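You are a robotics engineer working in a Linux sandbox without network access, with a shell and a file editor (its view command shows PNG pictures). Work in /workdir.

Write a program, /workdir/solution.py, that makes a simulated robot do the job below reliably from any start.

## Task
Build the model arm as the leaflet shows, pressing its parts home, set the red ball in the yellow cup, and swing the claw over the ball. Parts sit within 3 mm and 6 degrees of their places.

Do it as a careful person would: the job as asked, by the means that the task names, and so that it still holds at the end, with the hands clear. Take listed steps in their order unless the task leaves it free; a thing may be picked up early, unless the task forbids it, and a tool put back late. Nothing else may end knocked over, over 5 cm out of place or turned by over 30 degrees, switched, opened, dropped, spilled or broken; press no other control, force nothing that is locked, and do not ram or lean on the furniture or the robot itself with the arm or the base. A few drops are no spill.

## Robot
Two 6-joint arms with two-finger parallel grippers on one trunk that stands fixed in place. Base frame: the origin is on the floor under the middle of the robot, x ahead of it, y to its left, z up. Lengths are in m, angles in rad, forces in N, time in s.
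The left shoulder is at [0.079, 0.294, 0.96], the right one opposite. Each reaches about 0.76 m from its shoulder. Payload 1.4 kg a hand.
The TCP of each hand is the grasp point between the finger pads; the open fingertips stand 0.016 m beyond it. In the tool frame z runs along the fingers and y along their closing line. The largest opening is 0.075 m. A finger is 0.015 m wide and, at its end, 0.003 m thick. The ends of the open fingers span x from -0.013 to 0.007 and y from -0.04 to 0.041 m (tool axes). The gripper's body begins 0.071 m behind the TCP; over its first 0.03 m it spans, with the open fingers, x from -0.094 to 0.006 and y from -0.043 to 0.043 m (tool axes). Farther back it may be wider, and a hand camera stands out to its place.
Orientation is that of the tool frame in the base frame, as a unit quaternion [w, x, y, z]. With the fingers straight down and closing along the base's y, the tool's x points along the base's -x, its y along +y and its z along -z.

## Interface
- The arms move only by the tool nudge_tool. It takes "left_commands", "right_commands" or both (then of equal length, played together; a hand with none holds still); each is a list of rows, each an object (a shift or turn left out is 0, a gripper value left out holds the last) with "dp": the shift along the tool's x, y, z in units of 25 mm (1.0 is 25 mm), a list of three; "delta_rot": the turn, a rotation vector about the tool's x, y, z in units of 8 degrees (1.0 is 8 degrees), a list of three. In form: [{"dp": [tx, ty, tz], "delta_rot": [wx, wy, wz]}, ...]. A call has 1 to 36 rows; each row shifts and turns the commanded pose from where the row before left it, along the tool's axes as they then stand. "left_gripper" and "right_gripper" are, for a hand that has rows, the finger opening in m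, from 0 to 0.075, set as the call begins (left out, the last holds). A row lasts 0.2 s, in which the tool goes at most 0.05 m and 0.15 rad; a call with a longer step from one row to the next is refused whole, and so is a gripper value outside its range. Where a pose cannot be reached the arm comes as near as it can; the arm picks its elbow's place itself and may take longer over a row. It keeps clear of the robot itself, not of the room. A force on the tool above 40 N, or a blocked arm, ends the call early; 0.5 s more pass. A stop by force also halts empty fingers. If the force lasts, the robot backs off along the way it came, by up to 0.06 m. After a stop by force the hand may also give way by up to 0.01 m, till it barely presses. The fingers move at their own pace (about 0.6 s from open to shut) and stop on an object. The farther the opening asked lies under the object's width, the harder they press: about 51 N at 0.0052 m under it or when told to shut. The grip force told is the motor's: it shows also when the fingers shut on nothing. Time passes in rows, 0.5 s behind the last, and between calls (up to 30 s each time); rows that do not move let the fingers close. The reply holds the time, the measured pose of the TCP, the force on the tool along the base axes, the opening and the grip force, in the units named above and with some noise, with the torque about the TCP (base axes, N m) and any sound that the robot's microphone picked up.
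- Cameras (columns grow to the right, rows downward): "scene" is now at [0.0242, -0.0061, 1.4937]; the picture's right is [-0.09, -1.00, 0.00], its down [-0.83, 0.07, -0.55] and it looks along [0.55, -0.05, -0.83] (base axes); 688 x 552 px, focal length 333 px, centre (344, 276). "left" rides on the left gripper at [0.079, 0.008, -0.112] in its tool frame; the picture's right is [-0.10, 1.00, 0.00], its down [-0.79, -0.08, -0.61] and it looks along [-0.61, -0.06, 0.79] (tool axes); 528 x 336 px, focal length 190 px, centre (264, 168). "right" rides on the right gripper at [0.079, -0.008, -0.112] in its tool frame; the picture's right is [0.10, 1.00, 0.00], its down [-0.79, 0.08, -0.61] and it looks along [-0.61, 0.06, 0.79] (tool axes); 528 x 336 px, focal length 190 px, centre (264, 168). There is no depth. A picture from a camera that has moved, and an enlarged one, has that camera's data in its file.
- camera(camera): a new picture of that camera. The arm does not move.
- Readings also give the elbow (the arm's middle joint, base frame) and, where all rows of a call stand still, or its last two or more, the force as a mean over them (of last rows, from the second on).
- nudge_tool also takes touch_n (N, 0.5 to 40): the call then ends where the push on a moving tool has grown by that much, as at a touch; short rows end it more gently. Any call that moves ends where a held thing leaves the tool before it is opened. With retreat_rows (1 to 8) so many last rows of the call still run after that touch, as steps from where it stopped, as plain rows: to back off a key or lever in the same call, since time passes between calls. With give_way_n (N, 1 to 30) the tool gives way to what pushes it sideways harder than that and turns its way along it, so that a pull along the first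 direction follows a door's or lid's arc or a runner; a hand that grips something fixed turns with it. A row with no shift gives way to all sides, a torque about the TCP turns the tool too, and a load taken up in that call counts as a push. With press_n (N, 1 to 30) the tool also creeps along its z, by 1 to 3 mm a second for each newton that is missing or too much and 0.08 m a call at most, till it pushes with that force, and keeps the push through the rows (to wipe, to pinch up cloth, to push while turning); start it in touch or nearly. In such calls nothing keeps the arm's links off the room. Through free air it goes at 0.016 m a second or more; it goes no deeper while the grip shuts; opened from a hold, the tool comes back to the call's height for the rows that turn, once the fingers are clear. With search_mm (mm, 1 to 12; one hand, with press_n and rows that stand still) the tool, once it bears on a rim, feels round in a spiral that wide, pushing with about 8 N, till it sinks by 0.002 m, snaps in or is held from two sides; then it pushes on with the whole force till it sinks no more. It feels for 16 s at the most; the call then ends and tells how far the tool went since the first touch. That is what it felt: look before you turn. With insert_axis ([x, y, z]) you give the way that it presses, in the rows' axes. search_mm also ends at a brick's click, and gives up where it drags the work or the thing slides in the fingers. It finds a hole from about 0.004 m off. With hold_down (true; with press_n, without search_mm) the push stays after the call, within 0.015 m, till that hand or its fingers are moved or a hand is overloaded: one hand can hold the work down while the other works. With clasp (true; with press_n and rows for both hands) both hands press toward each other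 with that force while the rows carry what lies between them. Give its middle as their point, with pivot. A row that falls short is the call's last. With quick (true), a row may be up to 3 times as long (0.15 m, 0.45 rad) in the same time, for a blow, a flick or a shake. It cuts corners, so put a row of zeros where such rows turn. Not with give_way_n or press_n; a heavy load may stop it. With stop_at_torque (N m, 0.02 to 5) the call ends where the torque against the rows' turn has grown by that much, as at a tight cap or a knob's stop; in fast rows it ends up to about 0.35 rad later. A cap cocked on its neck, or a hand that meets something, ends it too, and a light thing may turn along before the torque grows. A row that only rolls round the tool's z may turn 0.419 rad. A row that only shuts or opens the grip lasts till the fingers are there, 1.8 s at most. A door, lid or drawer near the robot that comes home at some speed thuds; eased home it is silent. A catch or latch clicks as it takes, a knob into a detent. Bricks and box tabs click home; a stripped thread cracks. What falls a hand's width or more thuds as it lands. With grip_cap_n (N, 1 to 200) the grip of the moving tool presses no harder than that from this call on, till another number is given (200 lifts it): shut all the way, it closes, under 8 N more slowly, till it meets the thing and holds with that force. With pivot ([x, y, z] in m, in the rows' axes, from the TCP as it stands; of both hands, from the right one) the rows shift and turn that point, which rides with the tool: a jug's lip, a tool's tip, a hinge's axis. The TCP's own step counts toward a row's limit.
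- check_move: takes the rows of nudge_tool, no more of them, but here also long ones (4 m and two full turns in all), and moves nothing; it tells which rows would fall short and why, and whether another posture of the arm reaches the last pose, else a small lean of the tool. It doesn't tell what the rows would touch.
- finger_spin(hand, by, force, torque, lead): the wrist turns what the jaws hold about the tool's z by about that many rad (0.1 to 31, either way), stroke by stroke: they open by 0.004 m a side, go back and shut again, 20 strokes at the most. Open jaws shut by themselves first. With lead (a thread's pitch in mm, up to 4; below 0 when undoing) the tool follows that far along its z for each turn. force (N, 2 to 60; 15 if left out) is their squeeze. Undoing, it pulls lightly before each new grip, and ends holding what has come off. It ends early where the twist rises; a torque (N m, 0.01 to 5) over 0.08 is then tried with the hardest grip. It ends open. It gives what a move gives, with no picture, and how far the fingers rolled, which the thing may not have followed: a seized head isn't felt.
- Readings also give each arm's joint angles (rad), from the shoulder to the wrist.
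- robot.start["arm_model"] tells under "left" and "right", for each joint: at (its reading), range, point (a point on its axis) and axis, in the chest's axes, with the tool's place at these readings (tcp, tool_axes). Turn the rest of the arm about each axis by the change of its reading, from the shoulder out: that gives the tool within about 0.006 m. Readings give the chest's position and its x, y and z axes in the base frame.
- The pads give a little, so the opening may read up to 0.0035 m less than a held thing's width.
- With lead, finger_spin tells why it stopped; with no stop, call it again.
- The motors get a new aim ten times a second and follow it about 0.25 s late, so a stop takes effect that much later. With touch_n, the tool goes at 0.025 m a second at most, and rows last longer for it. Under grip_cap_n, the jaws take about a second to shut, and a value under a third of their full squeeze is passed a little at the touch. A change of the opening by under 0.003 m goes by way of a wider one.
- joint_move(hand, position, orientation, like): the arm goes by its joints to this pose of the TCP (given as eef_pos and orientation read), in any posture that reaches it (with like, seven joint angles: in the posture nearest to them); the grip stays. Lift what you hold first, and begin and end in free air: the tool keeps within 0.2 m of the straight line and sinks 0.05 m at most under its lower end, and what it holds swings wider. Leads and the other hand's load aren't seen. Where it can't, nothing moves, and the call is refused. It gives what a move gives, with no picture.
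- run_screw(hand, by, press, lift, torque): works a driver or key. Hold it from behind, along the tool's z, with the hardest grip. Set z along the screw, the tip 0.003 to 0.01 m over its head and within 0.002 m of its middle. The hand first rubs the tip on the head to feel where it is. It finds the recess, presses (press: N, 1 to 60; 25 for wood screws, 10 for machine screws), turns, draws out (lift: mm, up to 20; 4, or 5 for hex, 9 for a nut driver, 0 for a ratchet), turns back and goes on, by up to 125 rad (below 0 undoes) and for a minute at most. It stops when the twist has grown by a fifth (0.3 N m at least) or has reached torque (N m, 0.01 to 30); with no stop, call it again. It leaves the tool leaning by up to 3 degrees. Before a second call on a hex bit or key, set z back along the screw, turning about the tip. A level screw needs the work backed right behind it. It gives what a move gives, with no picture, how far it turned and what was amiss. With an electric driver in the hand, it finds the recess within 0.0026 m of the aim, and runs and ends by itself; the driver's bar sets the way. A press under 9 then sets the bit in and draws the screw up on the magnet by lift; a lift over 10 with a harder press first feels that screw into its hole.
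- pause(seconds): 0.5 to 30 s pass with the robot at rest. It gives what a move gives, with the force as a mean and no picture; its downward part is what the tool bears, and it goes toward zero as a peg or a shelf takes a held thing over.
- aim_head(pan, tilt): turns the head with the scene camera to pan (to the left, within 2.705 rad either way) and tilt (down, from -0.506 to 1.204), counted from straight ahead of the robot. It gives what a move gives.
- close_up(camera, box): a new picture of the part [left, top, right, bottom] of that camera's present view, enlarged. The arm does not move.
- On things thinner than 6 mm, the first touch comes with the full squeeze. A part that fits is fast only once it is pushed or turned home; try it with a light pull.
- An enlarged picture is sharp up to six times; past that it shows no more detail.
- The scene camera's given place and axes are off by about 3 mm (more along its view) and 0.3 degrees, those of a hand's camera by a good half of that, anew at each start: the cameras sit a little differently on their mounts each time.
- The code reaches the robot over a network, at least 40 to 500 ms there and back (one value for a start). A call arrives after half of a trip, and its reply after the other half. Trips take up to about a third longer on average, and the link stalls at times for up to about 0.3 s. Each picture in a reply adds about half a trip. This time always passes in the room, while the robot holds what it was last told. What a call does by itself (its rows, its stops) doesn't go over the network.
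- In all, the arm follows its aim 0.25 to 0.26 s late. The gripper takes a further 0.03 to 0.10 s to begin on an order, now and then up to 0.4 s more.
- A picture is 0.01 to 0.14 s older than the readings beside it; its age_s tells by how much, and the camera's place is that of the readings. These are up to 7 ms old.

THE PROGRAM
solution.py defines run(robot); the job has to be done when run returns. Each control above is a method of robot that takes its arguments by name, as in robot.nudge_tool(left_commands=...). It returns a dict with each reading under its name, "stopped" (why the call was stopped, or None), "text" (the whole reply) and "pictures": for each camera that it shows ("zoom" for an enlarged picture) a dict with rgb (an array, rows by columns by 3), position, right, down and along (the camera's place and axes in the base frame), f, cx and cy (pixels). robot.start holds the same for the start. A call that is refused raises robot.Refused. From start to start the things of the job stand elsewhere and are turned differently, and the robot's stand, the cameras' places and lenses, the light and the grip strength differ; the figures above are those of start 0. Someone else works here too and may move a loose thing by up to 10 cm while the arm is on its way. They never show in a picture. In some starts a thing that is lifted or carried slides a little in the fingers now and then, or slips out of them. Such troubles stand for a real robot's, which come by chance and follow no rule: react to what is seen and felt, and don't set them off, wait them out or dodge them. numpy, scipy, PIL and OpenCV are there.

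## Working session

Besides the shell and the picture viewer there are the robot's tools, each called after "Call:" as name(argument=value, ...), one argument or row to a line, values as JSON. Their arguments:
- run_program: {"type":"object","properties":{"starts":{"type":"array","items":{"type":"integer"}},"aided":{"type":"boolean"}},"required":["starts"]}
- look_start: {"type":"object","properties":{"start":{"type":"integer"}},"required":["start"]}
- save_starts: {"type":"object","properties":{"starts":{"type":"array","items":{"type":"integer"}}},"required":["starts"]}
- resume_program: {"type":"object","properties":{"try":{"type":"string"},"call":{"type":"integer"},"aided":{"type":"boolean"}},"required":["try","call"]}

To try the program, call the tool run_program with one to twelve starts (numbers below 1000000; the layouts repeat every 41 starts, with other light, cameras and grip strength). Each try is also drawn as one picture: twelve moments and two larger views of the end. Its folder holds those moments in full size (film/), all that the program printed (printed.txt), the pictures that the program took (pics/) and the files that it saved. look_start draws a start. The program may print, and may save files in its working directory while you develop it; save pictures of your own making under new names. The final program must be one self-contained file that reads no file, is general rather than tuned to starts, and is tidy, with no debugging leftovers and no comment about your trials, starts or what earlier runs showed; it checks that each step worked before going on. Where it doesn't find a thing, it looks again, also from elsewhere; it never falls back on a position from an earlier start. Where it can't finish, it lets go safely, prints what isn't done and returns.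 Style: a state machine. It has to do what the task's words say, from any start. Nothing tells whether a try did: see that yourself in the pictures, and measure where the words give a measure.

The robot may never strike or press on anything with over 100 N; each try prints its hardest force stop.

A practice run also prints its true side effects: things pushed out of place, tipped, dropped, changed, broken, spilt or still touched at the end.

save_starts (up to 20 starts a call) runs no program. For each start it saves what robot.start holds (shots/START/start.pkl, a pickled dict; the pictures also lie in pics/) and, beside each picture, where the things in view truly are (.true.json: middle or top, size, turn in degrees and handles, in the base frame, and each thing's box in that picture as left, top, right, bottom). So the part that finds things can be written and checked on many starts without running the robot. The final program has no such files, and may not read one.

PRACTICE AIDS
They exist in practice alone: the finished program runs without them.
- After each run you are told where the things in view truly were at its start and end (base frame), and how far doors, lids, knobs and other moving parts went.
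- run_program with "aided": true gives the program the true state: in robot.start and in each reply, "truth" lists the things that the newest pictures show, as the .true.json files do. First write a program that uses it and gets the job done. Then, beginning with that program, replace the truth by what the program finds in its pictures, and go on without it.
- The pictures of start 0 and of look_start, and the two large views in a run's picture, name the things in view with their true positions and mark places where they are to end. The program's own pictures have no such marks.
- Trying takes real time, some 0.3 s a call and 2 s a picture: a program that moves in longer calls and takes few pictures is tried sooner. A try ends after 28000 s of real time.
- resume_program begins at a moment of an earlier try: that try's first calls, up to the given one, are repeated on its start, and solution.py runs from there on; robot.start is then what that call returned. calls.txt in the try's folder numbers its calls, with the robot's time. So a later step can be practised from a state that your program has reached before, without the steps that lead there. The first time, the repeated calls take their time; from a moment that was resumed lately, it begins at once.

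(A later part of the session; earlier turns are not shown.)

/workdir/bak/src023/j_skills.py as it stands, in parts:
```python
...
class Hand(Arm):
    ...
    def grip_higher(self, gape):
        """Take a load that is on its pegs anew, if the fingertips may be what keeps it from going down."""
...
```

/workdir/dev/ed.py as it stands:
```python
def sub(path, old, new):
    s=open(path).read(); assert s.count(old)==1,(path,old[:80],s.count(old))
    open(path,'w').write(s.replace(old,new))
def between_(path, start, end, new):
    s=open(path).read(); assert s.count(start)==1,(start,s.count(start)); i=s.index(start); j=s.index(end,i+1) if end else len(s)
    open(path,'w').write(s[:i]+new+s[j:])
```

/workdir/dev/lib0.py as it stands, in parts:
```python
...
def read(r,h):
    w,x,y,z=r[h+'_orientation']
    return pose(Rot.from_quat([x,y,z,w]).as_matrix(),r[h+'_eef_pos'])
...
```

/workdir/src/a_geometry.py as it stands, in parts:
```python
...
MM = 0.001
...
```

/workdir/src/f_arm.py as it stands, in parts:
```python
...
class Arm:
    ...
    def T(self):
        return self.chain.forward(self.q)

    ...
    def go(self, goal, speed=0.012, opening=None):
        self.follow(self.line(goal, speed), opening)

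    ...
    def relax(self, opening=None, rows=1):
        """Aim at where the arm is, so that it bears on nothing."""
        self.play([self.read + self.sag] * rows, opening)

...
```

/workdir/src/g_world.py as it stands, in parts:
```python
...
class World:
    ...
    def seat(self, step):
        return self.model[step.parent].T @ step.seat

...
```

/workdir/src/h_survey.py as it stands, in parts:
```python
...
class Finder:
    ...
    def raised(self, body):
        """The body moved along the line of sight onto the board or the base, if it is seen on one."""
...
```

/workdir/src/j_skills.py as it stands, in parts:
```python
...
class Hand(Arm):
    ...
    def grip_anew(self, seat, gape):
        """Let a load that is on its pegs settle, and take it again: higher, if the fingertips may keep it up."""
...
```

```bash
cd /workdir; cat src/l_job.py
```

```text
# ---------------------------------------------------------------------------------------------
# The job, as a state machine
# ---------------------------------------------------------------------------------------------

class Job:
    """Each state is a method that does its work and gives the next state."""

    MOST_TROUBLES, MOST_MOVES = 8, 24

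    def __init__(self, robot):
        self.robot, self.world = robot, World()
        self.hands = [Hand(robot, side, self.world) for side in ("left", "right")]
        for hand, partner in zip(self.hands, self.hands[::-1]):
            hand.partner = partner
        self.part, self.route, self.step = None, None, None
        self.misgivings, self.troubles, self.moves, self.searches, self.sought = {}, 0, 0, 0, []

    def run(self):
        state = State.BEGIN
        while state is not State.DONE:
            try:
                state = getattr(self, state.name.lower())()
            except (Trouble, self.robot.Refused) as trouble:
                print(f"Trouble: {trouble}.")
                self.troubles += 1
                state = State.RECOVER if self.troubles <= self.MOST_TROUBLES else State.GIVE_UP

    def hand_for(self, hold):
        hold.arm.partner.park()
        return hold.arm

    def look_at_desk(self):
        for hand in self.hands:
            hand.park()
        view = View(self.robot.camera(camera="scene")["pictures"]["scene"])
        views = [View(self.robot.close_up(camera="scene", box=box.tolist())["pictures"]["zoom"])
                 for box in tiles(view, DESK, self.world.floor)]
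        Finder(views, self.world, DESK).survey()

    def missing_parts(self):
        return [name for name in self.world.missing() if KINDS[name].holds]

    def begin(self):
        for hand in self.hands:
            hand.jump(PARKED)
            hand.parked = True
        self.robot.aim_head(pan=-0.04, tilt=0.98)
        return State.SURVEY

    def survey(self):
        self.look_at_desk()
        if self.part in self.world.loose and self.part.middle[2] < self.world.floor + 0.055:
            return State.EXAMINE
        return State.SEARCH if set(self.missing_parts()) - set(self.sought) else State.CHOOSE

    def look_over(self, spot, reach):
        hand = min((hand for hand in self.hands if not hand.load), key=lambda hand: norm(hand.chain.points[0] - spot))
        hand.look_over(np.r_[spot[:2], self.world.floor], (1.2, -1.2, 0.0)[self.searches % 3], reach)

    def examine(self):
        """Forget how the part that gave trouble was taken to lie, and find it anew from close by."""
        part, self.part = self.part, None
        self.world.loose.remove(part)
        for _ in range(2):
            if part.name in self.missing_parts():
                self.look_over(part.middle, 0.09)
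                self.searches += 1
        if part.name not in self.missing_parts():
            return State.CHOOSE
        self.world.refuted.append(part.middle)
        return State.SURVEY

    def search(self):
        """Look for missing parts with the hands: over the board, over the base and beyond their ends."""
        plates, self.sought = [body.middle for body in self.world.bodies() if body.name in PLATES], self.missing_parts()
        middle, along = np.mean(plates, axis=0), unit(plates[0] - plates[-1] + 1e-6 * EY)
        for way_along in (0.06, 0.28, -0.16, -0.38, 0.5):
            if self.missing_parts():
                self.look_over(middle + way_along * along, 0.17)
        self.searches += 1
        return State.CHOOSE

    def choose(self):
        world, self.moves, self.part = self.world, self.moves + 1, None
        if self.moves > self.MOST_MOVES:
            return State.GIVE_UP
        if not world.to_do():
            self.route = swing_route(world, self.hands, 0.0, self.misgivings)
            return State.SWING if abs(world.swing()) > SWING_SLACK else State.VERIFY
        self.step = world.to_do()[0]
        if not any(body.name == self.step.kind for body in world.loose + world.carried):
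            self.sought, world.refuted, world.least_score = [], [], 0.4
            raise Trouble(f"the {self.step.name} is not to be found")
        self.part, self.route = next_route(world, self.hands, self.misgivings)
        if not self.route.state:
            raise Trouble(f"there is no way to bring the {self.step.name} to its place")
        return self.route.state

    def pick(self):
        self.hand_for(*self.route.holds).pick(self.part, *self.route.holds)
        return State.CHOOSE

    def stage(self):
        self.hand_for(*self.route.holds).lay_down(*self.route.holds)
        return State.CHOOSE

    def hand_over(self):
        give, take = self.route.holds
        self.hand_for(give).partner.take_over(give, take)
        return State.CHOOSE

    def mount(self):
        self.hand_for(*self.route.holds).fit_part(self.step, *self.route.holds)
        return State.INSPECT

    def inspect(self):
        self.route.holds[0].arm.inspect(self.step)
        print(f"The {self.step.name} is in place.")
        self.misgivings, self.troubles, self.moves, self.world.least_score = {}, 0, 0, 0.5
        return State.CHOOSE

    def swing(self):
        if not self.route.state:
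            raise Trouble("there is no way to swing the claw")
        self.hand_for(self.route.holds[0]).push_boom(self.route.holds[0], self.route.angle)
        return State.CHOOSE

    def verify(self):
        """With the hands clear, see from the head that all is in place and that the claw is over the ball."""
        self.look_at_desk()
        if self.world.to_do() or abs(self.world.swing()) > 2 * SWING_SLACK:
            return State.CHOOSE
        print(f"The model is built, and the claw stands {abs(self.world.swing()) / DEG:.1f} degrees off the cup.")
        for name in self.world.unseen:
            print(f"Not confirmed: the {name} does not show on its seat.")
        return State.DONE

    def recover(self):
        for hold in self.route.holds if self.route else ():
            grasp = hold.arm.grasp if hold.grasp.taken else hold.grasp
            for key in ((hold.arm, grasp), (hold.arm, grasp.width)):
                self.misgivings[key] = self.misgivings.get(key, 0) + 1.0
        self.route = None
        for hand in self.hands:
            hand.withdraw()
        return State.SURVEY

    def give_up(self):
        """Put down what is held, draw the hands back and tell what is left."""
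        for hand in self.hands:
            with contextlib.suppress(Trouble, self.robot.Refused):
                hand.withdraw()
            for looking in (True, False, False):
                with contextlib.suppress(Trouble, self.robot.Refused):
                    if hand.load:
                        router = Router(self.world, self.hands, hand.load, self.step, {})
                        for hold in router.from_hand(hand, router.anywhere).holds:
                            hand.lay_down(hold, looking)
            with contextlib.suppress(Trouble, self.robot.Refused):
                hand.park()
        print("Not done: " + ", ".join([step.name for step in self.world.to_do()] + ["swinging the claw"]) + ".")
        return State.DONE


def run(robot):
    Job(robot).run()
```

```bash
cd /workdir; cat src/j_skills.py
```

```text
# ---------------------------------------------------------------------------------------------
# What a hand can do
# ---------------------------------------------------------------------------------------------

PARKED = np.array([-1.02, 0.31, 1.51, 1.33, 1.57, -1.02])
ROUGH = np.r_[1.3 * MM, 1.3 * MM, 1.3 * MM, 2.5 * DEG, 2.5 * DEG, 2.5 * DEG]
FINE = np.r_[0.55 * MM, 0.55 * MM, 0.1 * MM, 1.8 * DEG, 1.8 * DEG, 1.0 * DEG]
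SLIDES = [np.r_[x * MM, 0, z * MM, EY * turn * DEG]
          for turn, x, z in itertools.product((0, -6, 6, -13, 13, -21, 21, -30, 30), (0, -5, 5), (0, 5, 10))]
SWING_SLACK = 0.5 * DEG
FEELERS = np.array([(0, 0, 0), (0, 0, 0), (1, 0, 0), (-1, 0, 0), (0, 1, 0), (0, -1, 0)]) * 1.5 * MM


def locate(view, bodies, others, centre, scatter):
    """The fit of bodies whose place in a picture is uncertain by scatter."""
    lever, prior = centre - view.eye, np.linalg.inv(scatter)
    fit = Fit([view], bodies, others, centre, prior, (12, 7, 4, 3))
    if fit.match < 0.7:
        blur = 3.5 * np.sqrt(np.linalg.eigvalsh(scatter[:3, :3])[-1]) / norm(lever)
        turn = search_turn(view, bodies, others, np.clip(blur, 2.5 * DEG, 9 * DEG))
        second = Fit([view], bodies, others, centre, prior, (20, 12, 7, 4, 3), np.r_[np.cross(turn, lever), turn])
        fit = second if second.match > fit.match + 0.02 else fit
    return fit


def around(point, radius):
    return point + radius * np.array([EX, -EX, EY, -EY])


class Hand(Arm):
    """An arm that sees and handles the things of a world."""

    def __init__(self, robot, hand, world):
        super().__init__(robot, hand)
        self.world, self.partner = world, None
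        self.parked, self.gape = False, 0.075
        self.grasp, self.first_grip, self.load_match, self.seat_error = None, None, 1.0, np.eye(4)

    def other_arm(self):
        other = self.partner
        return [] if other.parked else other.bodies(other.q, other.opening) + ([other.held] if other.load else [])

    def blinds(self):
        """What of the robot can hide things from this hand's camera."""
        return gripper(self.T, self.opening, FINGER)[:3] + [body for body in self.other_arm() if body.name not in KINDS]

    def travel(self, goal, opening=None):
        self.parked = False
        q = self.attainable(self.chain.solve(goal)[0]) if goal.ndim == 2 else goal
        self.follow(way(self, q, self.world.scene(extra=self.other_arm())), opening)

    def park(self):
        if not self.parked:
            self.travel(PARKED)
            self.jump(PARKED)
            self.parked = True

    def first_free(self, poses, opening):
        """The first of some poses that is within reach and clear of things, or else the last."""
        scene = self.world.scene()
        return next((T for T in poses if self.chain.solve(T)[1] > 0.04 and scene.hand_clearance(T, opening) > 8 * MM),
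                    poses[-1])

    def look(self, points, margin):
        """A picture from the hand, enlarged to show the points."""
        camera, middle = self.camera, points.mean(0)
        camera.T = self.T @ self.mount
        pixels = np.clip(camera.project(points), 0, camera.size)
        margin += 2 * np.sqrt(np.trace(self.scatter(middle)[:3, :3]))
        margin *= camera.f / norm(middle - camera.eye)
        size = np.clip(((np.ptp(pixels, axis=0) + 2 * margin) / camera.size).max(), 1 / 3, 0.85) * camera.size
        corner = np.clip((pixels.min(0) + pixels.max(0) - size) / 2, 0, camera.size - size)
        return self.picture(np.r_[corner, corner + size])

    def find_self(self, view, bodies, centre, least=60):
        """Correct where the hand is taken to be, by known bodies in its picture. Tells if enough of them is in view."""
        bodies = [body for body in bodies if body.name != "leaflet"]
        others = [body for body in self.world.bodies() if body not in bodies] + self.blinds()
        others += [self.held] if self.load else []
        if len(Outline(view, bodies, others)) < least:
            return False
        scatter = self.scatter(centre)
        fit = locate(view, bodies, others, centre, scatter)
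        surprise = fit.step @ np.linalg.solve(scatter + np.linalg.inv(spread(2, 1)), fit.step)
        if fit.match < 0.3 or surprise > 30:
            self.forget()
            raise Trouble(f"the {self.hand} camera does not show things where they were seen")
        self.correct(inverse(fit.motion) @ self.T, centre, np.linalg.inv(fit.information))
        view.T = self.T @ self.mount
        return True

    def find_part(self, part, known=False):
        """Look at a loose part and its surroundings, and correct its pose: little, if it is known from close by."""
        view = self.look(skin(part), 30 * MM)
        self.find_self(view, self.world.bodies(), part.middle)
        others = self.blinds() + self.world.bodies(part)
        if colours(view, part, others)[2] < 0.25:
            return
        fit = Fit([view], [part], others, part.middle, spread((1.2, 1.2, 0.7), (0.7, 0.7, 1.2)), (12, 7, 4, 3))
        if not known or fit.match < 0.42:
            free = locate(view, [part], others, part.middle, np.linalg.inv(spread((3, 3, 1), (1.5, 1.5, 4))))
            fit = free if free.match > fit.match + 0.03 or (free.count > 100 and free.match > 0.7) else fit
        found = part.at(fit.motion @ part.T)
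        if fit.match * (1 if known or fit.match > 0.6 else novelty(view, found, others)) < 0.42:
            raise Trouble(f"the {part.name} does not show as it was seen")
        part.T = found.T
        if norm(fit.step[:3]) > 10 * MM:
            raise Trouble(f"the {part.name} lies {norm(fit.step[:3]) / MM:.0f} mm from where it was seen")

    def find_load(self, view):
        """Correct how the load lies in the fingers. That it has slid, and more so turned, needs good evidence."""
        T, others, play = self.T, self.blinds() + self.world.bodies(), self.grasp.play

        def fitted(grip, shift, turn, start=np.zeros(6)):
            held = self.load.at(T @ grip)
            fit = Fit([view], [held], others, T[:3, 3], spread((shift, 2, shift), (1, turn, play), T[:3, :3]),
                      (12, 7, 4, 3), np.r_[T[:3, :3] @ start[:3], T[:3, :3] @ start[3:]])
            return fit.match, inverse(T) @ fit.motion @ held.T

        match, self.grip = fitted(self.first_grip, 1.3, 1.5, gap(np.eye(4), self.grip @ inverse(self.first_grip)))
        needed, before = match + 0.13, self.grip
        slides = [np.r_[unit(self.mount[:3, 3]) * nearer * MM, 0, 0, 0] for nearer in (3, -3)]
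        if match < min(0.6, self.load_match - 0.1):
            slides += [np.r_[0, 0, 0, EZ * share * play * DEG] for share in (-2, 2, -4, 4) if play > 1] + SLIDES
        for slide in slides:
            turn = norm(slide[3:])
            if needed + turn < 0.95:
                slid, grip = fitted(pose(slide[:3], rot(slide[3:])) @ before, 4, 3 if turn else 1.5)
                if slid > max(needed + turn, 0.45):
                    match, needed, self.grip, self.first_grip = slid, slid - turn + 0.03, grip, grip
        self.load_match = match

    def look_at_load(self, place=None, needed=True):
        """A picture of the load near the fingers, and of a place; the grip is corrected by it."""
        if self.has_lost_load():
            raise Trouble(f"the {self.load.name} has left the {self.hand} hand")
        points = skin(self.held)
        points = np.r_[points[np.linalg.norm(points - self.T[:3, 3], axis=1) < 0.075], around(self.T[:3, 3], 0.02)]
        view = self.look(points if place is None else np.r_[points, around(place, 0.035)], 15 * MM)
        self.find_load(view)
        if needed and not self.sees_load():
            raise Trouble(f"the {self.load.name} does not show in the {self.hand} hand")
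        return view

    def check_grip(self):
        """Look at a part just taken. The pads centre it, so if it shows aside, the camera sits off its place."""
        self.look_at_load(needed=False)
        if self.load_match > 0.55 and self.grasp.play == 1:
            back = pose(-0.7 * EY * apply(self.grip, self.grasp.T[:3, 3])[1])
            self.mount, self.grip = back @ self.mount, back @ self.grip

    def find_model(self, view, centre, pushed=False):
        """Correct the hand's pose and the turntable's angle by a picture of the model.

        Without the base in view only one of them can be told: the angle, if the turntable has just been pushed.
        The base's rows of holes can mislead, so it is not believed against all that stands on the turntable.
        """
        world, belief = self.world, (self.error, self.doubt)
        tower, axis = world.tower(), world.model["turntable"].T[:3, 3]
        fixed = [body for body in world.model.values() if body not in tower[1:]]
        if self.find_self(view, fixed, centre, 200) or pushed:
            others = [body for body in world.bodies() if body not in tower] + ([self.held] if self.load else [])
            fit = Fit([view], tower, others + self.blinds(), axis, spread(0.01, (0.01, 0.01, 3)), (24, 12, 7, 4, 3))
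            if fit.match > 0.3:
                world.turn_tower(fit.motion)
            if fit.match > 0.27 or fit.count < 150 or pushed:
                return
            self.believe(*belief)
            view.T = self.T @ self.mount
        self.find_self(view, world.model.values(), centre)

    def find_seat(self, step):
        """Look at the load over its seat, and give the pose of that seat."""
        world = self.world
        seat, parent = world.seat(step), world.model[step.parent]
        view = self.look_at_load(seat[:3, 3])
        self.find_model(view, seat[:3, 3])
        if parent in world.tower():
            fit = Fit([view], [parent], self.blinds() + [self.held] + world.bodies(parent), seat[:3, 3],
                      spread(1.5, (0.5, 0.5, 0.7)), (12, 7, 4, 3))
            if fit.count > 40 and fit.match < 0.3:
                raise Trouble(f"the {step.parent} does not show where it was")
            self.seat_error = fit.motion if fit.count > 40 else self.seat_error
        seat = self.seat_error @ world.seat(step)
        if len(KINDS[step.kind].turns) > 1:
            seat = seat @ flat_pose(0, 0, 0, yaw_of(inverse(seat) @ self.held.T))
        return seat

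    def shut_on(self, part, grasp):
        """The fingers centre and square the part; along the pads it stays as they found it."""
        off = gap(np.eye(4), inverse(part.T @ grasp.T) @ self.T) * (1, 0, 1, 0, 1, 0)
        if norm(off[:3]) > 8 * MM:
            raise Trouble(f"the {self.hand} hand stays {norm(off[:3]) / MM:.0f} mm short of the {part.name}")
        self.play([self.aim], 0.0)
        if self.opening < 2 * MM:
            self.world.refuted.append(part.middle)
        if not -6 * MM < self.opening - grasp.width < 4 * MM:
            raise Trouble(f"the {self.hand} fingers shut to {self.opening / MM:.0f} mm on the {part.name}")
        self.load, self.grasp, self.load_match = part, grasp, 1.0
        self.grip = self.first_grip = inverse(grasp.T @ pose(off[:3], rot(off[3:])))

    def sees_load(self):
        return self.load_match >= 0.25

    def has_lost_load(self):
        return self.load is not None and self.opening < self.grasp.width - 7 * MM

    def let_go(self, gape):
        self.play([self.aim], gape)
        self.load, self.gape = None, gape

    def pick(self, part, hold):
        part.T, tool, self.gape = hold.part, inverse(hold.part) @ hold.T, hold.gape
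        self.travel(self.first_free([outer(hold.T, share) for share in (2.2, 1.6, 1.0)], hold.gape), hold.gape)
        self.find_part(part)
        for share, within in ((0.6, ROUGH * (1.3, 1.3, 3, 1, 1, 1)), (0.0, ROUGH)):
            self.go(outer(part.T @ tool, share), 0.008 + 0.012 * share)
            self.find_part(part, known=True)
            self.trim(outer(part.T @ tool, share), within)
        self.shut_on(part, hold.grasp)
        self.world.loose.remove(part)
        self.world.carried.append(part)
        up = raised(self.T, 12 * MM)
        above = self.first_free([raised(up, 0.03), raised(up, 0.015), outer(up, 0.6)], self.opening)
        self.follow(np.r_[self.line(up, 0.004), self.line(above, 0.012, up)])
        self.check_grip()

    def hover(self, T, least, target=None):
        """Carry the load to above a pose of the tool, and a little aside if it would hide a target from there."""
        def shows(tool):
            self.camera.T = tool @ self.mount
            blinds = gripper(tool, self.opening, FINGER)[:3] + [self.load.at(tool @ self.grip)]
            return len(Outline(self.camera, [target], blinds)) > 90

        poses = [raised(T, least + more) for more in (0.03, 0.018, 0.008, 0)]
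        if target and not shows(poses[0]):
            aside = [tool @ pose(EY * side) for tool in poses[:2] for side in (0.03, -0.03, 0.045, -0.045)]
            poses = list(filter(shows, aside)) + poses
        self.travel(self.first_free(poses, self.opening))

    def lay_down(self, hold, looking=True):
        part, place = self.load, hold.part[:3, 3]
        self.hover(hold.T, 12 * MM)
        for height in (7 * MM, 0.0):
            if looking:
                self.find_self(self.look_at_load(place, needed=False), self.world.bodies(), place)
            goal = raised(hold.T @ inverse(self.grip @ hold.grasp.T), height)
            self.go(goal, 0.006)
            self.trim(goal, ROUGH * (2, 2, 1, 1, 1, 2), 2)
        self.press(raised(self.T, -1.5 * MM), place, 1.0)
        part.T = shifted(hold.part, (self.T[:3, 3] - goal[:3, 3]) * (1, 1, 0))
        self.relax(rows=2)
        self.let_go(hold.gape)
        self.world.carried.remove(part)
        self.world.loose.append(part)
        self.go(outer(self.T))
        self.find_part(part)

    def take_over(self, give, take):
        """Take the load out of the other hand."""
        giver = self.partner
        giver.travel(give.T)
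        giver.look_at_load()
        part, self.gape = giver.load, take.gape
        part.T = giver.held.T
        self.travel(backed(part.T @ take.grasp.T, 0.06), take.gape)
        scatter = self.scatter(part.middle) + giver.scatter(part.middle) + np.linalg.inv(spread(2, 1))
        for back in (0.04, 0.018, 0.0, 0.0):
            view = self.look(skin(part), 20 * MM + 2 * np.sqrt(scatter[0, 0]))
            fit = locate(view, [part], self.blinds(), part.middle, scatter)
            if fit.match < 0.35:
                raise Trouble(f"the {part.name} does not show in the other hand")
            part.T = fit.motion @ part.T
            scatter = np.linalg.inv(spread(2, 1.2)) + (scatter if fit.match < 0.6 else np.linalg.inv(fit.information))
            goal = backed(part.T @ take.grasp.T, back)
            if norm(gap(self.T, goal)[:3]) > 6 * MM:
                self.go(goal, 0.008)
            if back < 0.03:
                self.trim(goal, ROUGH, 2)
            if norm(gap(self.T, goal)[:3]) > 12 * MM:
                raise Trouble(f"the {self.hand} hand is held up on its way to the {part.name}")
        self.shut_on(part, take.grasp)
        giver.relax(rows=2)
        giver.let_go(give.gape)
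        giver.go(backed(giver.T, 0.05), 0.008)
        giver.park()
        self.check_grip()

    def align(self, step, feeler):
        """Hover with the holes of the load over their pegs; gives the pose of the seat."""
        within = FINE * (1, 1, 1, 1, 1, 8 if len(KINDS[step.kind].turns) > 1 else 1)
        for _ in range(5):
            seat = shifted(self.find_seat(step), feeler)
            goal, local = raised(seat, step.travel) @ inverse(self.grip), self.grip[:3, 3]
            far = self.held.T[2, 3] > seat[2, 3] + step.travel + 10 * MM or norm(gap(self.T, goal)[3:]) > 6 * DEG
            if far:
                lower = self.chain.forward(self.dropped(self.chain.solve(goal)[0], local,
                                                        seat[2, 3] + step.travel + 6 * MM))
                self.go(lower, 0.008)
                if self.T[2, 3] > lower[2, 3] + 7 * MM:
                    raise Trouble(f"the {step.name} is held up on its way down")
            elif self.line_up(goal, local, within) < 1.5 * MM:
                break
        return seat

    def height_over(self, seat):
        return self.held.T[2, 3] - seat[2, 3]

    def find_pegs(self, step, seat):
        """Let the load down, and wiggle it if it stands on its pegs. Tells if they have gone into its holes."""
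        landing = self.dropped(self.q, self.grip[:3, 3], seat[2, 3] + step.travel - 2 * MM)
        entry = raised(seat, step.travel - 4 * MM) @ inverse(self.grip)
        for force, radius in ((1.0, 0), (3.0, 0), (3.0, 1.2 * MM), (3.0, 2.4 * MM)):
            if radius:
                self.wiggle(entry, seat[:3, 3], min(force, step.force), radius)
            else:
                self.lean(landing, seat[:3, 3], min(force, step.force))
            if self.snapped or self.height_over(seat) < max(step.travel - 4.5 * MM, 3 * MM):
                return True
        return False

    def press_home(self, step, seat):
        """Press the load down its pegs, ever harder. Tells if it snapped in and stays so, or came down all the way."""
        force = 2.0
        while force <= step.force and not self.snapped:
            before = self.height_over(seat)
            self.press(raised(seat, max(before - 5 * MM, 0)) @ inverse(self.grip), seat[:3, 3], force)
            force += 2.0 * (before - self.height_over(seat) < 1.5 * MM)
        down = self.height_over(seat) < 1.5 * MM
        self.relax(rows=2)
        return self.snapped or (down and not step.snaps)

    def grip_anew(self, seat, gape):
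        """Let a load that is on its pegs settle, and take it again: higher, if the fingertips may keep it up."""
        low = lowest(FINGER, self.T) < self.held.T[2, 3] + 5 * MM
        self.play([self.aim], gape)
        if low:
            self.go(raised(self.T, 3 * MM), 0.004)
        self.play([self.aim], 0.0)
        self.grip = self.first_grip = inverse(self.T) @ seat

    def is_fast(self):
        """Try the load with a light pull."""
        before = self.T[2, 3]
        self.go(raised(self.T, 7 * MM), 0.004)
        return self.T[2, 3] - before < 2.5 * MM

    def fit_part(self, step, hold):
        """Press the load home on its seat, feeling round it if it stands on its pegs."""
        self.seat_error, self.snapped = np.eye(4), False
        self.hover(hold.T, step.travel + 12 * MM, self.world.model[step.parent])
        for feeler in FEELERS:
            seat = self.align(step, feeler)
            if self.find_pegs(step, seat) and self.press_home(step, seat):
                break
            self.relax()
            seat = self.find_seat(step)
            off = norm(gap(seat, self.held.T)[:3])
            if off < 2.2 * MM and not step.snaps:
                break
            if off < 4.5 * MM:
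                self.grip_anew(seat, hold.gape)
                if self.press_home(step, seat) or (step.snaps and self.is_fast()):
                    break
            self.go(raised(self.T, step.travel + 6 * MM - self.height_over(seat)), 0.005)
        else:
            raise Trouble(f"the {step.name} does not go home")
        part = self.load
        self.let_go(hold.gape)
        self.world.carried.remove(part)
        part.T = self.world.seat(step)
        self.world.model[step.name] = part
        self.go(outer(self.T), 0.008)

    def inspect(self, step):
        """Look at a part that has been let go. One that stands proud of its seat counts as loose again."""
        world, part = self.world, self.world.model[step.name]
        view = self.look(skin(part)[np.linalg.norm(skin(part) - self.T[:3, 3], axis=1) < 0.15], 25 * MM)
        self.find_model(view, part.middle)
        fits = [Fit([view], [part], self.blinds() + world.bodies(part), part.T[:3, 3], spread((2, 2, 4), 2),
                    (12, 7, 4, 3), np.r_[EZ * lift * MM, 0, 0, 0]) for lift in (0, 5, 10)]
        fit = max(fits, key=lambda fit: fit.match + 0.12 * (fit is fits[0]))
        if fit.match < 0.25:
            raise Trouble(f"the {step.name} does not show on its seat")
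        if fit.step[2] > 3.5 * MM and not step.snaps:
            part.T = fit.motion @ part.T
            world.loose.append(world.model.pop(step.name))
            raise Trouble(f"the {step.name} stands {fit.step[2] / MM:.0f} mm above its seat")

    def push_boom(self, hold, end):
        """Straddle the boom with open fingers and push it round to an angle."""
        world, boom = self.world, self.world.model["boom"]

        def straddling(angle, aside=0.0):
            across = EY * aside * np.sign(hold.grasp.T[1, 1])
            return world.imagined(swing=angle).model["boom"].T @ hold.grasp.T @ pose(across)

        def check():
            view = self.look(np.r_[around(apply(boom.T, (0.1, 0, 0)), 0.07), [world.model["base"].middle]], 20 * MM)
            self.find_model(view, self.T[:3, 3], pushed=side != 0)
            self.find_self(view, world.model.values(), self.T[:3, 3])

        self.gape, play = hold.gape, (hold.gape - hold.grasp.width) / 2
        lead, side = -2 * MM, 0
        self.travel(self.first_free([outer(hold.T, share) for share in (1.6, 1.0)], hold.gape), hold.gape)
        for share in (0.5, 0.0):
            check()
            self.go(outer(straddling(world.swing()), share), 0.008)
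        for _ in range(16):
            check()
            now = world.swing()
            if abs(end - now) < SWING_SLACK:
                break
            lead = lead + 0.1 * abs(end - now) if side == np.sign(end - now) and abs(end - now) < 3 * DEG else -2 * MM
            side = np.sign(end - now)
            goal = now + np.clip(end - now, -14 * DEG, 14 * DEG)
            poses = [straddling(angle, side * (play + min(lead, 6 * MM)))
                     for angle in np.linspace(now, goal, int(abs(goal - now) / (2 * DEG)) + 2)]
            self.follow(self.chain.solve(np.array(poses))[0])
            world.turn_tower(world.imagined(swing=goal).model["boom"].T @ inverse(boom.T))
        self.go(straddling(world.swing()), 0.004)
        self.go(outer(straddling(world.swing())), 0.008)

    def look_over(self, spot, roll, reach):
        """Search the desk round a spot for what is missing, from close by and with the hand rolled by an angle."""
        heading = rot(EZ * np.arctan2(*(spot - self.chain.points[0])[1::-1]))
        poses = [pose(spot + heading @ (-back, 0, height), heading @ rot(EY * (np.pi - tilt * DEG)) @ rot(EZ * roll))
                 for height in (0.21, 0.27) for back, tilt in ((0, 0), (0.03, 5), (0.06, 15), (0.1, 25), (0.16, 36))]
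        scene = self.world.scene()
        poses = [T for T in poses if self.chain.solve(T)[1] > 0.06 and scene.hand_clearance(T, 0.075) > 0.025]
        if poses:
            self.partner.park()
            self.travel(poses[0], 0.075)
            self.find_self(self.look(around(spot, 0.15), 0.0), self.world.bodies(), spot)
            region = spot[[0, 0, 1, 1]] + reach * np.array([-1, 1.4, -1, 1])
            views = [self.picture(box) for box in tiles(self.camera, region, self.world.floor)]
            Finder(views, self.world, region, self.blinds()).find_missing()

    def withdraw(self):
        """Get clear of whatever the hand was at."""
        if self.has_lost_load():
            self.world.carried.remove(self.load)
            self.load = None
        if self.parked:
            return
        if not self.load:
            self.relax(max(self.gape, self.opening), 4)
        ways = [raised(self.T, 0.035), raised(self.T, 0.015)] if self.load else [outer(self.T), backed(self.T, 0.03)]
        for T in ways:
            if self.chain.solve(T)[1] > -0.05:
                return self.go(T, 0.008)
```

```bash
cd /workdir; cat src/f_arm.py; cat dev/t_fake.py; cat dev/mount.sh; cat dev/trace.py
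```

```text
# ---------------------------------------------------------------------------------------------
# One arm: soft joints with friction, whose true angles differ from their readings
# ---------------------------------------------------------------------------------------------

SHOULDER = np.eye(6)[1]


class Trouble(Exception):
    """A step did not go as expected; the text says what was seen or felt."""


class Arm:
    """The error of the readings is tracked by a Kalman filter that pictures from the hand correct.

    Its state: a lasting and a passing error of each joint, and the shift of the whole arm.
    """

    CAMERA_PLACE = {"left": (0.079, 0.008, -0.1123), "right": (0.079, -0.008, -0.1123)}
    STIFFNESS = np.array([80, 80, 80, 10, 10, 10.0])
    FRICTION = np.array([12.5, 27, 18, 22, 21, 18]) * 1e-3
    MOST_SAG = np.array([3, 50, 50, 50, 30, 20]) * 1e-3
    FLEX = np.array([0, 0.03, 0.035, 0.07, 0.11, 0.08])
    PLAY = np.array([0.0043, 0, 0, 0, 0, 0])
    JERKINESS = np.array([1.2, 1.5, 1.2, 0.8, 0.8, 0.4])
    LASTING_ERROR = np.array([0.8, 1.0, 1.0, 2.0, 2.0, 2.0]) * DEG
    PASSING_ERROR = np.array([0.25, 0.35, 0.45, 0.9, 0.9, 0.9]) * DEG
    JITTER = np.array([1.0, 1.0, 1.0, 2.5, 2.5, 2.5]) * 1e-3

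    def __init__(self, robot, hand):
        self.robot, self.hand = robot, hand
        self.chain = Chain(robot.start, hand)
        self.error, self.sight = np.zeros(15), np.array(robot.start["pictures"]["scene"]["along"])
        self.forget()
        self.sag = np.array([0, -3, -3, 1, 0, -1]) * 1e-3
        self.band, self.snapped = self.FRICTION.copy(), False
        self.aim = self.read = self.chain.solve(self.told(robot.start))[0]
        self.take(robot.start)
        self.camera = View(robot.start["pictures"][hand])
        self.mount = pose(self.CAMERA_PLACE[hand], self.told(robot.start)[:3, :3].T @ self.camera.T[:3, :3])
        self.load, self.grip = None, None

    def forget(self):
        """The head, by which things are placed, errs most along its line of sight."""
        self.doubt = np.diag(np.r_[self.LASTING_ERROR, self.PASSING_ERROR, [3.5 * MM] * 3] ** 2)
        self.doubt[12:, 12:] += np.outer(self.sight, self.sight) * (8 * MM) ** 2

    def told(self, reply):
        w, *axis = reply[self.hand + "_orientation"]
        return pose(reply[self.hand + "_eef_pos"], rot(unit(np.array(axis, float)) * 2 * np.arctan2(norm(axis), w)))

    def take(self, reply):
        """Note the pose that the motors tell, and what was heard. The passing error fades with the way gone."""
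        self.reply, self.opening = reply, reply[self.hand + "_width"]
        self.snapped = (self.snapped or "snap" in reply["text"]) and "pop" not in reply["text"]
        self.motors = self.chain.solve(shifted(self.told(reply), self.chain.shift))[0]
        strain = self.aim - self.motors
        read = self.motors - self.FLEX * strain - self.PLAY * np.tanh(strain / 0.01)
        way = norm(read - self.read)
        keep = np.repeat([1.0, np.exp(-way), 1.0], [6, 6, 3])
        fresh = (1 - np.exp(-2 * way)) * self.PASSING_ERROR ** 2 + min(way / 0.02, 1) * self.JITTER ** 2
        self.error = keep * self.error
        self.doubt = keep[:, None] * self.doubt * keep + np.diag(np.r_[np.zeros(6), fresh, np.zeros(3)])
        self.read = read

    @property
    def offset(self):
        return self.error[:6] + self.error[6:12]

    @property
    def q(self):
        return self.read + self.offset

    @property
    def T(self):
        return self.chain.forward(self.q)

    @property
    def held(self):
        return self.load.at(self.T @ self.grip)

    def bodies(self, q, opening):
        """The gripper and the forearm, as obstacles for the other arm."""
        return gripper(self.chain.forward(q), opening) + [Body("limb", LIMB, pose(at)) for at in self.chain.spine(q)]

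    def sensitivity(self, point):
        return np.c_[np.tile(self.chain.jacobian(self.q, point), 2), np.eye(6, 3)]

    def scatter(self, point):
        """Covariance of the hand's pose, as a twist about point."""
        slope = self.sensitivity(point)
        return slope @ self.doubt @ slope.T + np.linalg.inv(spread(0.2, 0.05))

    def correct(self, seen, point, covariance):
        """Take in that the hand was seen at a pose, with that covariance about point."""
        scatter = self.scatter(point)
        gain = self.doubt @ self.sensitivity(point).T @ np.linalg.inv(scatter)
        doubt = self.doubt - gain @ (scatter - covariance) @ gain.T
        for _ in range(2):
            move = seen @ inverse(self.T)
            self.believe(self.error + gain @ np.r_[apply(move, point) - point, rotvec(move[:3, :3])], doubt)

    def believe(self, error, doubt):
        self.error, self.doubt = error, doubt
        self.chain.shift, self.chain.bias = error[12:], error[:6]

    def picture(self, box):
        view = View(self.robot.close_up(camera=self.hand, box=box.tolist())["pictures"]["zoom"])
        view.T = self.T @ self.mount
        return view

    def send(self, aims, opening=None, **options):
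        """Play the poses of these joint aims, one row each."""
        rows, last = [], self.chain.forward(self.aim)
        for aim in aims:
            start, end = last, self.chain.forward(aim)
            step = gap(start, end)
            count = int(max(norm(step[:3]) / 0.045, norm(step[3:]) / 0.14)) + 1
            for share in np.arange(1, count + 1) / count:
                here = between(start, end, share)
                local = inverse(last) @ here
                rows.append({"dp": (local[:3, 3] / 0.025).tolist(),
                             "delta_rot": (rotvec(local[:3, :3]) / (8 * DEG)).tolist()})
                last = here
        if opening is not None:
            options[self.hand + "_gripper"] = float(np.clip(opening, 0, 0.075))
        self.aim = aims[-1]
        for first in range(0, len(rows), 36):
            self.take(self.robot.nudge_tool(**{self.hand + "_commands": rows[first:first + 36]}, **options))
            if self.reply["stopped"]:
                self.aim = self.motors
                break
        return self.reply["stopped"]

    def play(self, aims, opening=None):
        """Aim the joints, as far as they can follow; it is trouble if the arm is stopped."""
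        aims = np.clip(aims, self.chain.limits[:, 0] + 0.01, self.chain.limits[:, 1] - 0.01)
        aims[:, 2] = np.maximum(aims[:, 2], 0.42)
        stopped = self.send(aims, opening)
        if stopped:
            raise Trouble(f"the {self.hand} arm was stopped: {stopped}")

    def leads(self, path):
        """For true joint angles, the aims that lead each joint by its friction, and the last way of each."""
        last, side, aims = self.read, np.zeros(6), []
        for goal in np.array(path) - self.offset:
            side = np.where(np.abs(goal - last) < 1e-9, 0, np.clip(side + (goal - last) / 0.0005, -1, 1))
            aims.append(goal + self.sag + self.band * side)
            last = goal
        return aims, side

    def follow(self, path, opening=None):
        """Go through true joint angles, come to rest without strain, and learn from how far each joint missed."""
        aims, side = self.leads(path)
        begin, goal = self.read, path[-1] - self.offset
        self.play(aims + aims[-1:] * min(len(aims), 2) + [goal + self.sag], opening)
        miss, asked = np.clip(goal - self.read, -0.02, 0.02), (goal - begin) * side
        stuck = (self.read - begin) * side < np.minimum(0.3 * asked, 0.001)
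        change = (asked > 0.0012) * np.where(stuck, side * np.clip(asked, 0.002, 0.005), 0.5 * miss)
        self.sag = np.clip(self.sag + 0.6 * change, -self.MOST_SAG, self.MOST_SAG)
        self.band = np.clip(self.band + 0.4 * change * side, 0.5 * self.FRICTION, 1.8 * self.FRICTION)

    def clipped(self, q):
        """The nearest true joint angles that the arm can reach against its friction."""
        return np.clip(q, self.chain.limits[:, 0] + self.offset + 0.03, self.chain.limits[:, 1] + self.offset - 0.03)

    def attainable(self, q):
        """Where the wrist is at a limit, the tool keeps its place and gives up some of its turn."""
        place, q = self.chain.forward(q)[:3, 3], np.r_[q[:3], self.clipped(q)[3:]]
        for _ in range(2):
            q[:3] += np.linalg.solve(self.chain.jacobian(q)[:3, :3], place - self.chain.forward(q)[:3, 3])
        return q

    def line(self, goal, speed=0.012, start=None):
        """Joint angles along the straight line to a pose."""
        start = self.T if start is None else start
        step = gap(start, goal)
        count = int(max(norm(step[:3]) / speed, norm(step[3:]) / (6 * speed))) + 1
        path, room = self.chain.solve(np.array([between(start, goal, (i + 1) / count) for i in range(count)]))
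        if room.min() < -0.08:
            raise Trouble(f"the {self.hand} arm cannot reach that far")
        return np.array([self.attainable(q) for q in path])

    def go(self, goal, speed=0.012, opening=None):
        self.follow(self.line(goal, speed), opening)

    def miss(self, q, goal, local):
        """What is wanting at these joint angles: at a point that rides with the tool, and in turn."""
        T = self.chain.forward(q)
        return np.r_[apply(goal, local) - apply(T, local), gap(T, goal)[3:]]

    def least_move(self, q, goal, local, within, prices=JERKINESS):
        """The small move toward a pose that is worth making, given that each joint moves in jerks."""
        miss = self.miss(q, goal, local) / within
        slope = self.chain.jacobian(q, apply(goal, local)) / within[:, None]
        best = (np.inf, None)
        for used in itertools.product((0, 1), repeat=6):
            move = np.linalg.solve((slope * used).T @ (slope * used) + 100 * np.eye(6), (slope * used).T @ miss)
            move = (self.clipped(q + move) - q) * used
            cost = ((miss - slope @ move) ** 2).sum() + prices @ used
            best = (cost, move) if cost < best[0] else best
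        return best[1]

    def trim(self, goal, within, tries=3):
        """Bring the tool to a pose by small moves."""
        for _ in range(tries):
            move = self.least_move(self.q, goal, np.zeros(3), within)
            if not move.any():
                return
            self.follow([self.q + move])

    def dropped(self, q, local, height):
        """The joint angles at which the shoulder alone has brought a point of the tool to a height."""
        q = q.copy()
        for _ in range(2):
            point = apply(self.chain.forward(q), local)
            q[1] += (height - point[2]) / self.chain.jacobian(q, point)[2, 1]
        return q

    def line_up(self, goal, local, within, tries=6):
        """Hover so that the shoulder alone will lower the tool onto a pose. Tells how far the tool had to go."""
        height, begin = apply(goal, local)[2], apply(self.T, local)
        for _ in range(tries):
            landed = self.dropped(self.q, local, height)
            hover = landed + self.least_move(landed, goal, local, within, self.JERKINESS * (1 - SHOULDER))
            hover[1] = self.q[1]
            if not 2 * MM < apply(self.chain.forward(hover), local)[2] - height < 9 * MM:
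                hover = self.dropped(hover, local, height + 5.5 * MM)
            if np.allclose(hover, self.q):
                break
            self.follow([hover])
        return norm(apply(self.T, local) - begin)

    def bracing(self, point, force):
        """What the aims need on top, for a downward force on a point."""
        return self.chain.jacobian(self.q, point)[:3].T @ (-force * EZ) / self.STIFFNESS

    def lean(self, q, point, force):
        """Bear down toward q with the shoulder, while the other joints stay stuck where they are."""
        self.play([q - self.offset + self.sag + self.band * SHOULDER + self.bracing(point, force)] * 2)

    def press(self, goal, point, force):
        """Bear down toward a pose with all joints."""
        self.play([self.leads([self.chain.solve(goal)[0]])[0][0] + self.bracing(point, force)] * 2)

    def wiggle(self, goal, point, force, radius):
        """Bear down toward a pose and circle round it, which frees the joints to give way."""
        poses = [shifted(goal, (x, y, 0)) for x, y in [*ring(0, 0, radius, 8)] * 2 + [(0, 0)] * 2]
        self.play(self.leads(self.chain.solve(np.array(poses))[0])[0] + self.bracing(point, force))

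    def relax(self, opening=None, rows=1):
        """Aim at where the arm is, so that it bears on nothing."""
        self.play([self.read + self.sag] * rows, opening)

    def jump(self, q):
        """Go by the joints through free air, which also tells exactly what the arm is aiming at."""
        T = shifted(self.chain.forward(q), -self.chain.shift)
        turn = rotvec(T[:3, :3])
        orientation = np.r_[np.cos(norm(turn) / 2), unit(turn) * np.sin(norm(turn) / 2)]
        reply = self.robot.joint_move(hand=self.hand, position=T[:3, 3].tolist(), orientation=orientation.tolist())
        self.aim = np.array(q, float)
        self.take(reply)
exec(open('dev/vis.py').read())
class Fake:
    class Refused(Exception): pass
    def __init__(s,n): s.start=pickle.load(open('shots/%d/start.pkl'%n,'rb')); s.r=dict(s.start); s.T={h:rd(s.start,h) for h in('left','right')}; s.rows=0
    def reply(s):
        for h,T in s.T.items():
            x,y,z,w=Rotation.from_matrix(T[:3,:3]).as_quat(); s.r[h+'_eef_pos']=T[:3,3]; s.r[h+'_orientation']=[w,x,y,z]
        s.r['stopped']=None; s.r['text']=''; return dict(s.r)
    def nudge_tool(s,**k):
        for h in s.T:
            for row in k.get(h+'_commands',[]): s.T[h]=s.T[h]@pose(np.array(row['dp'])*.025,rot(np.array(row['delta_rot'])*8*DEG)); s.rows+=1
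            if h+'_gripper' in k: s.r[h+'_width']=max(k[h+'_gripper'],.02)
        return s.reply()
    def joint_move(s,hand,position,orientation): s.T[hand]=rd({'_eef_pos':position,'_orientation':orientation},''); return s.reply()
r=Fake(9); j=Job(r); w=world(9); j.world=w
for h in j.hands: h.world=w; h.jump(PARKED); h.parked=True; h.band*=0; h.FRICTION=h.band
w.model=w.imagined(STEPS[:5]).model; boom=[b for b in w.loose if b.name=='boom'][0]; w.loose=[b for b in w.loose if b.name in('board','leaflet')]
st=STEPS[5]; R=Router(w,j.hands,boom,st,{}); m=R.mounts(R.clasps)
for (a,g),route in sorted(m.items(),key=lambda p:p[1].cost)[:4]:
    hold,=route.holds; a.load=boom; a.grasp=g; a.grip=inverse(g.T); a.opening=.02; r.r[a.hand+'_width']=.02; t=time.time()
    a.hover(hold.T,.022,w.model['strut']); print(a.hand,np.degrees(np.arccos(-hold.T[2,2])),gap(hold.T,a.T)*1000,time.time()-t)
    a.go(raised(hold.T,.016)); print(a.find_pegs(st,w.seat(st)),a.height_over(w.seat(st))); a.wiggle(a.T,a.T[:3,3],3,.002); a.grip_higher(.03); print(a.press_home(st,w.seat(st)),a.is_fast()); a.load=None; a.go(raised(a.T,.05)); a.park()
#!/bin/sh
# mount.sh RUN CALL : compact story of one mount
awk -v c="call $2 MOUNT" 'index($0,c){p=1;print;next} p&&/^==/{exit} p' runs/$1/log.txt | grep -v "fit#" | cut -c1-150 | awk '/seat:|^      |==|!!|heard|is_fast|grip_hi/' | sed 's/^.*heard/ heard/; s/^.*\(go<is_fast\|go<grip_higher\).*miss/ \1/; /relax<is_fast/d; /play.*grip_hi/d' | tr '\n' ';' | sed 's/  */ /g; s/part-point//g; s/seat: part is off/\n OFF/g; s/press /p/g; s/lean /l/g; s/wiggle /w/g; s/ N / /g; s/swing [-0-9.]* //g' | cut -c1-${W:-260}; echo
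import pickle,time as _t,sys,traceback
np.set_printoptions(precision=1,suppress=True,linewidth=220)
REC=[]; PICS=[]; NO=[0]; LOGF=open('log.txt','w'); JOB=[None]; NOW=[0.]
def log(*a): print(*a,file=LOGF,flush=True)
def g6(s): return '[%s | %s]'%(' '.join('%.1f'%x for x in s[:3]/MM),' '.join('%.1f'%x for x in s[3:]/DEG))
def heard(r): return [l for l in r['text'].split('\n') if not l.startswith(('left','right','time','chest','head'))and l.strip()]
_fit=Fit.__init__
def _f(self,views,bodies,others,centre,prior,*a,**k):
    _fit(self,views,bodies,others,centre,prior,*a,**k)
    if hasattr(views[0],'no'):
        who=sys._getframe(1); who=who.f_back if who.f_code.co_name in('locate','fitted','<genexpr>') else who
        log('     fit#%d/%d'%(views[0].no,len(REC)),who.f_code.co_name,bodies[0].name if len(bodies)==1 else len(bodies),g6(self.step),'m%.2f n%d'%(self.match,self.count))
        REC.append((views[0].no,views[0].T.copy(),[(b.name,self.motion@b.T) for b in bodies],[(b.name,b.T.copy()) for b in others],self.step))
Fit.__init__=_f
_pic=Arm.picture
def _p(self,box):
    v=_pic(self,box); v.no=NO[0]; NO[0]+=1; PICS.append((v.no,self.hand,self.read.copy(),self.aim.copy(),self.mount,v.f,v.centre,self.opening,self.reply['time'])); cv2.imwrite('v%03d.jpg'%v.no,v.rgb[:,:,::-1],[1,95]); return v
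Arm.picture=_p
_send=Arm.send; CALLS=[0]
def _s(self,aims,opening=None,**o):
    want=getattr(self,'want',None); self.want=None
    r=_send(self,aims,opening,**o); NOW[0]=self.reply['time']; f=sys._getframe(1); names=[]
    while f and len(names)<3 and f.f_code.co_name not in('_w','run'):
        if f.f_code.co_name not in('follow','_fo','play','_pr','_le','_wi'): names.append(f.f_code.co_name)
        f=f.f_back
    log('   %.0f %s %s n%d'%(NOW[0],self.hand[0],'<'.join(names),len(aims)),'at',(self.T[:3,3]*1000).round(1),'miss '+g6(gap(self.T,self.chain.forward(want))) if want is not None else '','w%.1f'%(self.opening*1000),'F',self.reply[self.hand+'_force'],heard(self.reply) or '')
    return r
Arm.send=_s
_follow=Arm.follow
def _fo(self,path,*a,**k):
    self.want=np.array(path[-1]); return _follow(self,path,*a,**k)
Arm.follow=_fo
_press=Arm.press
def _pr(self,goal,point,force):
    _press(self,goal,point,force)
    if self.load: log('      press %.0f N'%force,'part-point',((self.held.T[:3,3]-point)*1000).round(1))
Arm.press=_pr
_lean=Arm.lean
def _le(self,q,point,force):
    _lean(self,q,point,force)
    if self.load: log('      lean %.1f N'%force,'part-point',((self.held.T[:3,3]-point)*1000).round(1))
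Arm.lean=_le
_wig=Arm.wiggle
def _wi(self,goal,point,force,radius):
    _wig(self,goal,point,force,radius); log('      wiggle %.1f N'%(radius/MM),'part-point',((self.held.T[:3,3]-point)*1000).round(1))
Arm.wiggle=_wi
_seat=Hand.find_seat
def _se(self,step):
    s=_seat(self,step); log('    seat: part is off',g6(gap(s,self.held.T)),'swing %.1f'%(self.world.swing()/DEG),'grip',g6(gap(self.grasp.T,inverse(self.grip)))); return s
Hand.find_seat=_se
def desc(h):
    T=h.T; return '%s(%.0f,%.0f,%.0f)t%.0f/g%.0f%s c%.1f'%(h.arm.hand[0].upper(),*(h.part[:2,3]*1000),(h.part[2,3]-h.arm.world.floor)*1000,np.degrees(np.arccos(-T[2,2])),h.gape*1000,'L' if norm(gap(h.T,h.part@h.grasp.T)[3:])>.02 else '',h.cost)
def snapshot(j):
    w=j.world; return dict(floor=w.floor,bare=np.packbits(w.bare),loose=[(b.name,b.T) for b in w.loose],model={n:(b.name,b.T) for n,b in w.model.items()},clutter=[b.shape.solids[0]['corners'] for b in w.clutter],
      hands=[dict(load=h.load and h.load.name,grasp=h.grasp and (h.grasp.T,h.grasp.width,h.grasp.fits),**{k:getattr(h,k) for k in('error','doubt','sag','band','aim','read','mount','grip','first_grip','parked','gape','load_match')}) for h in j.hands])
SNAPS=[]
def wrap(name):
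    f=getattr(Job,name)
    def _w(self):
        JOB[0]=self; t0=_t.process_time(); r=self.route
        if name=='choose': SNAPS.append((CALLS[0],pickle.dumps(snapshot(self)))); dump()
        else: log('== %.0f call %d'%(NOW[0],CALLS[0]),name.upper(),self.part.name if self.part and name in('pick','stage','hand_over','mount') else '',' '.join(map(desc,r.holds))+' route %.1f'%r.cost if r and name in('pick','stage','hand_over','mount','swing') else '')
        try: return f(self)
        except Exception as e: log('!! %s: %s'%(type(e).__name__,e)); raise
        finally:
            if _t.process_time()-t0>8: log('  (%s cpu %.0fs)'%(name,_t.process_time()-t0))
            if name in('survey','search','verify','examine'): log('  world',' '.join('%s(%.0f,%.0f,%.0f)'%(b.name[:4],*(b.middle-self.world.floor*EZ)*1000) for b in self.world.loose),'missing',self.world.missing(),'swing %.1f'%(self.world.swing()/DEG) if self.world.model else '')
    setattr(Job,name,_w)
for _n in State:
    if _n is not State.DONE: wrap(_n.name.lower())
def dump(): pickle.dump((REC,PICS,SNAPS),open('rec.pkl','wb'))
_print=print
def print(*a,**k):
    _print(*a,**k)
    if 'file' not in k: _print('>>',*a,file=LOGF,flush=True)
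CAP=1400
class Capped(BaseException): pass
class Counting:
    def __init__(s,r): s.r=r; s.start=r.start; s.Refused=r.Refused
    def __getattr__(s,n):
        def call(**k):
            CALLS[0]+=1
            if CALLS[0]>CAP: raise Capped()
            return getattr(s.r,n)(**k)
        return call
def run(robot):
    try: Job(Counting(robot)).run()
    except Capped: print('capped at',CAP)
    except Exception: log(traceback.format_exc()); raise
    finally: dump(); print('calls %d, time %.0f, cpu %.0f'%(CALLS[0],NOW[0],_t.process_time()))
```

```bash
cd /workdir; export OMP_NUM_THREADS=1 OPENBLAS_NUM_THREADS=1; cat > /tmp/e2.py <<'E'
exec(open('dev/ed.py').read())
sub('src/j_skills.py','''        self.go(raised(self.T, 7 * MM), 0.004)
        return self.T[2, 3] - before < 2.5 * MM
''','''        self.go(raised(self.T, 7 * MM), 0.004)
        risen = self.T[2, 3] - before
        self.relax(rows=2)
        return risen < 2.5 * MM
''')
sub('dev/t_fake.py','a.grip_higher(.03)','a.grip_anew(w.seat(st),.03)')
E
python3 /tmp/e2.py; sed -i 's/grip_higher/grip_anew/g; s/grip_hi/grip_an/g' dev/mount.sh; cat dev/mount.sh; ./mk.sh dev/trace.py; (time python3 dev/t_fake.py) 2>&1 | tail -20 & (LIM=9 timeout 500 python3 dev/t_plan.py 0 15 7 2>&1 | tail -80); wait
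```

```text
#!/bin/sh
# mount.sh RUN CALL : compact story of one mount
awk -v c="call $2 MOUNT" 'index($0,c){p=1;print;next} p&&/^==/{exit} p' runs/$1/log.txt | grep -v "fit#" | cut -c1-150 | awk '/seat:|^      |==|!!|heard|is_fast|grip_an/' | sed 's/^.*heard/ heard/; s/^.*\(go<is_fast\|go<grip_anew\).*miss/ \1/; /relax<is_fast/d; /play.*grip_an/d' | tr '\n' ';' | sed 's/  */ /g; s/part-point//g; s/seat: part is off/\n OFF/g; s/press /p/g; s/lean /l/g; s/wiggle /w/g; s/ N / /g; s/swing [-0-9.]* //g' | cut -c1-${W:-260}; echo
right 29.935997177946742 [17.26 24.79 54.11  1.93 -4.14  0.84] 0.11932110786437988
True 0.004930343090847833
False False
left 43.93563757623078 [ 0.22 -0.06 54.71 -2.93 -3.99 -0.7 ] 0.2303452491760254
True 0.0014074736510721886
False False
right 37.93576369797962 [ 0.06 -0.02 52.23  0.12 -0.4   0.27] 0.06171274185180664
True 0.0035883532487138714
False False
left 49.935536263596596 [ 0.05  0.05 52.33 -0.11 -0.83 -0.45] 0.26901745796203613
True -0.0009731250141773451
False False

real	0m3.931s
user	0m3.753s
sys	0m0.117s
== start 0
9.1 blue mot PICK L(612,246,5)t20/g75 c0.1 STAG L(532,100,5)t20/g66 c2.4 PICK R(532,100,5)t38/g45 c0.1 MOUN R(473,-229,16)t38/g45 c0.2 5s
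10.8 right ja PICK L(421,55,11)t19/g34 c0.1 HAND L(453,0,220)t43/g28 c0.0 R(453,0,220)t74/g30 c0.0 MOUN R(649,-244,151)t58/g30 c0.4 16s
total 41s 106 MB
== start 15
15.2 right ja SWIN R(452,-179,135)t20/g38 c0.1 to 20 PICK R(623,-237,13)t25/g26L c2.0 STAG R(394,174,18)t27/g26 c1.0 PICK L(394,174,18)t11/g28 c1.2 HAND L(385,70,160)t36/g22 c0.0 R(385,70,160)t57/g42 c0.0 MOUN R(476,-320,151)t20/g42 c0.2 43s
total 94s 106 MB
== start 7
15.4 right ja SWIN R(458,-271,135)t20/g38 c0.1 to 20 PICK R(594,-335,13)t15/g26L c2.9 STAG R(383,-60,19)t18/g26 c0.6 PICK L(383,-60,19)t11/g28 c1.1 HAND L(384,70,160)t36/g22 c0.0 R(384,70,160)t57/g42 c0.0 MOUN R(480,-412,151)t20/g42 c0.2 35s
total 79s 109 MB
```

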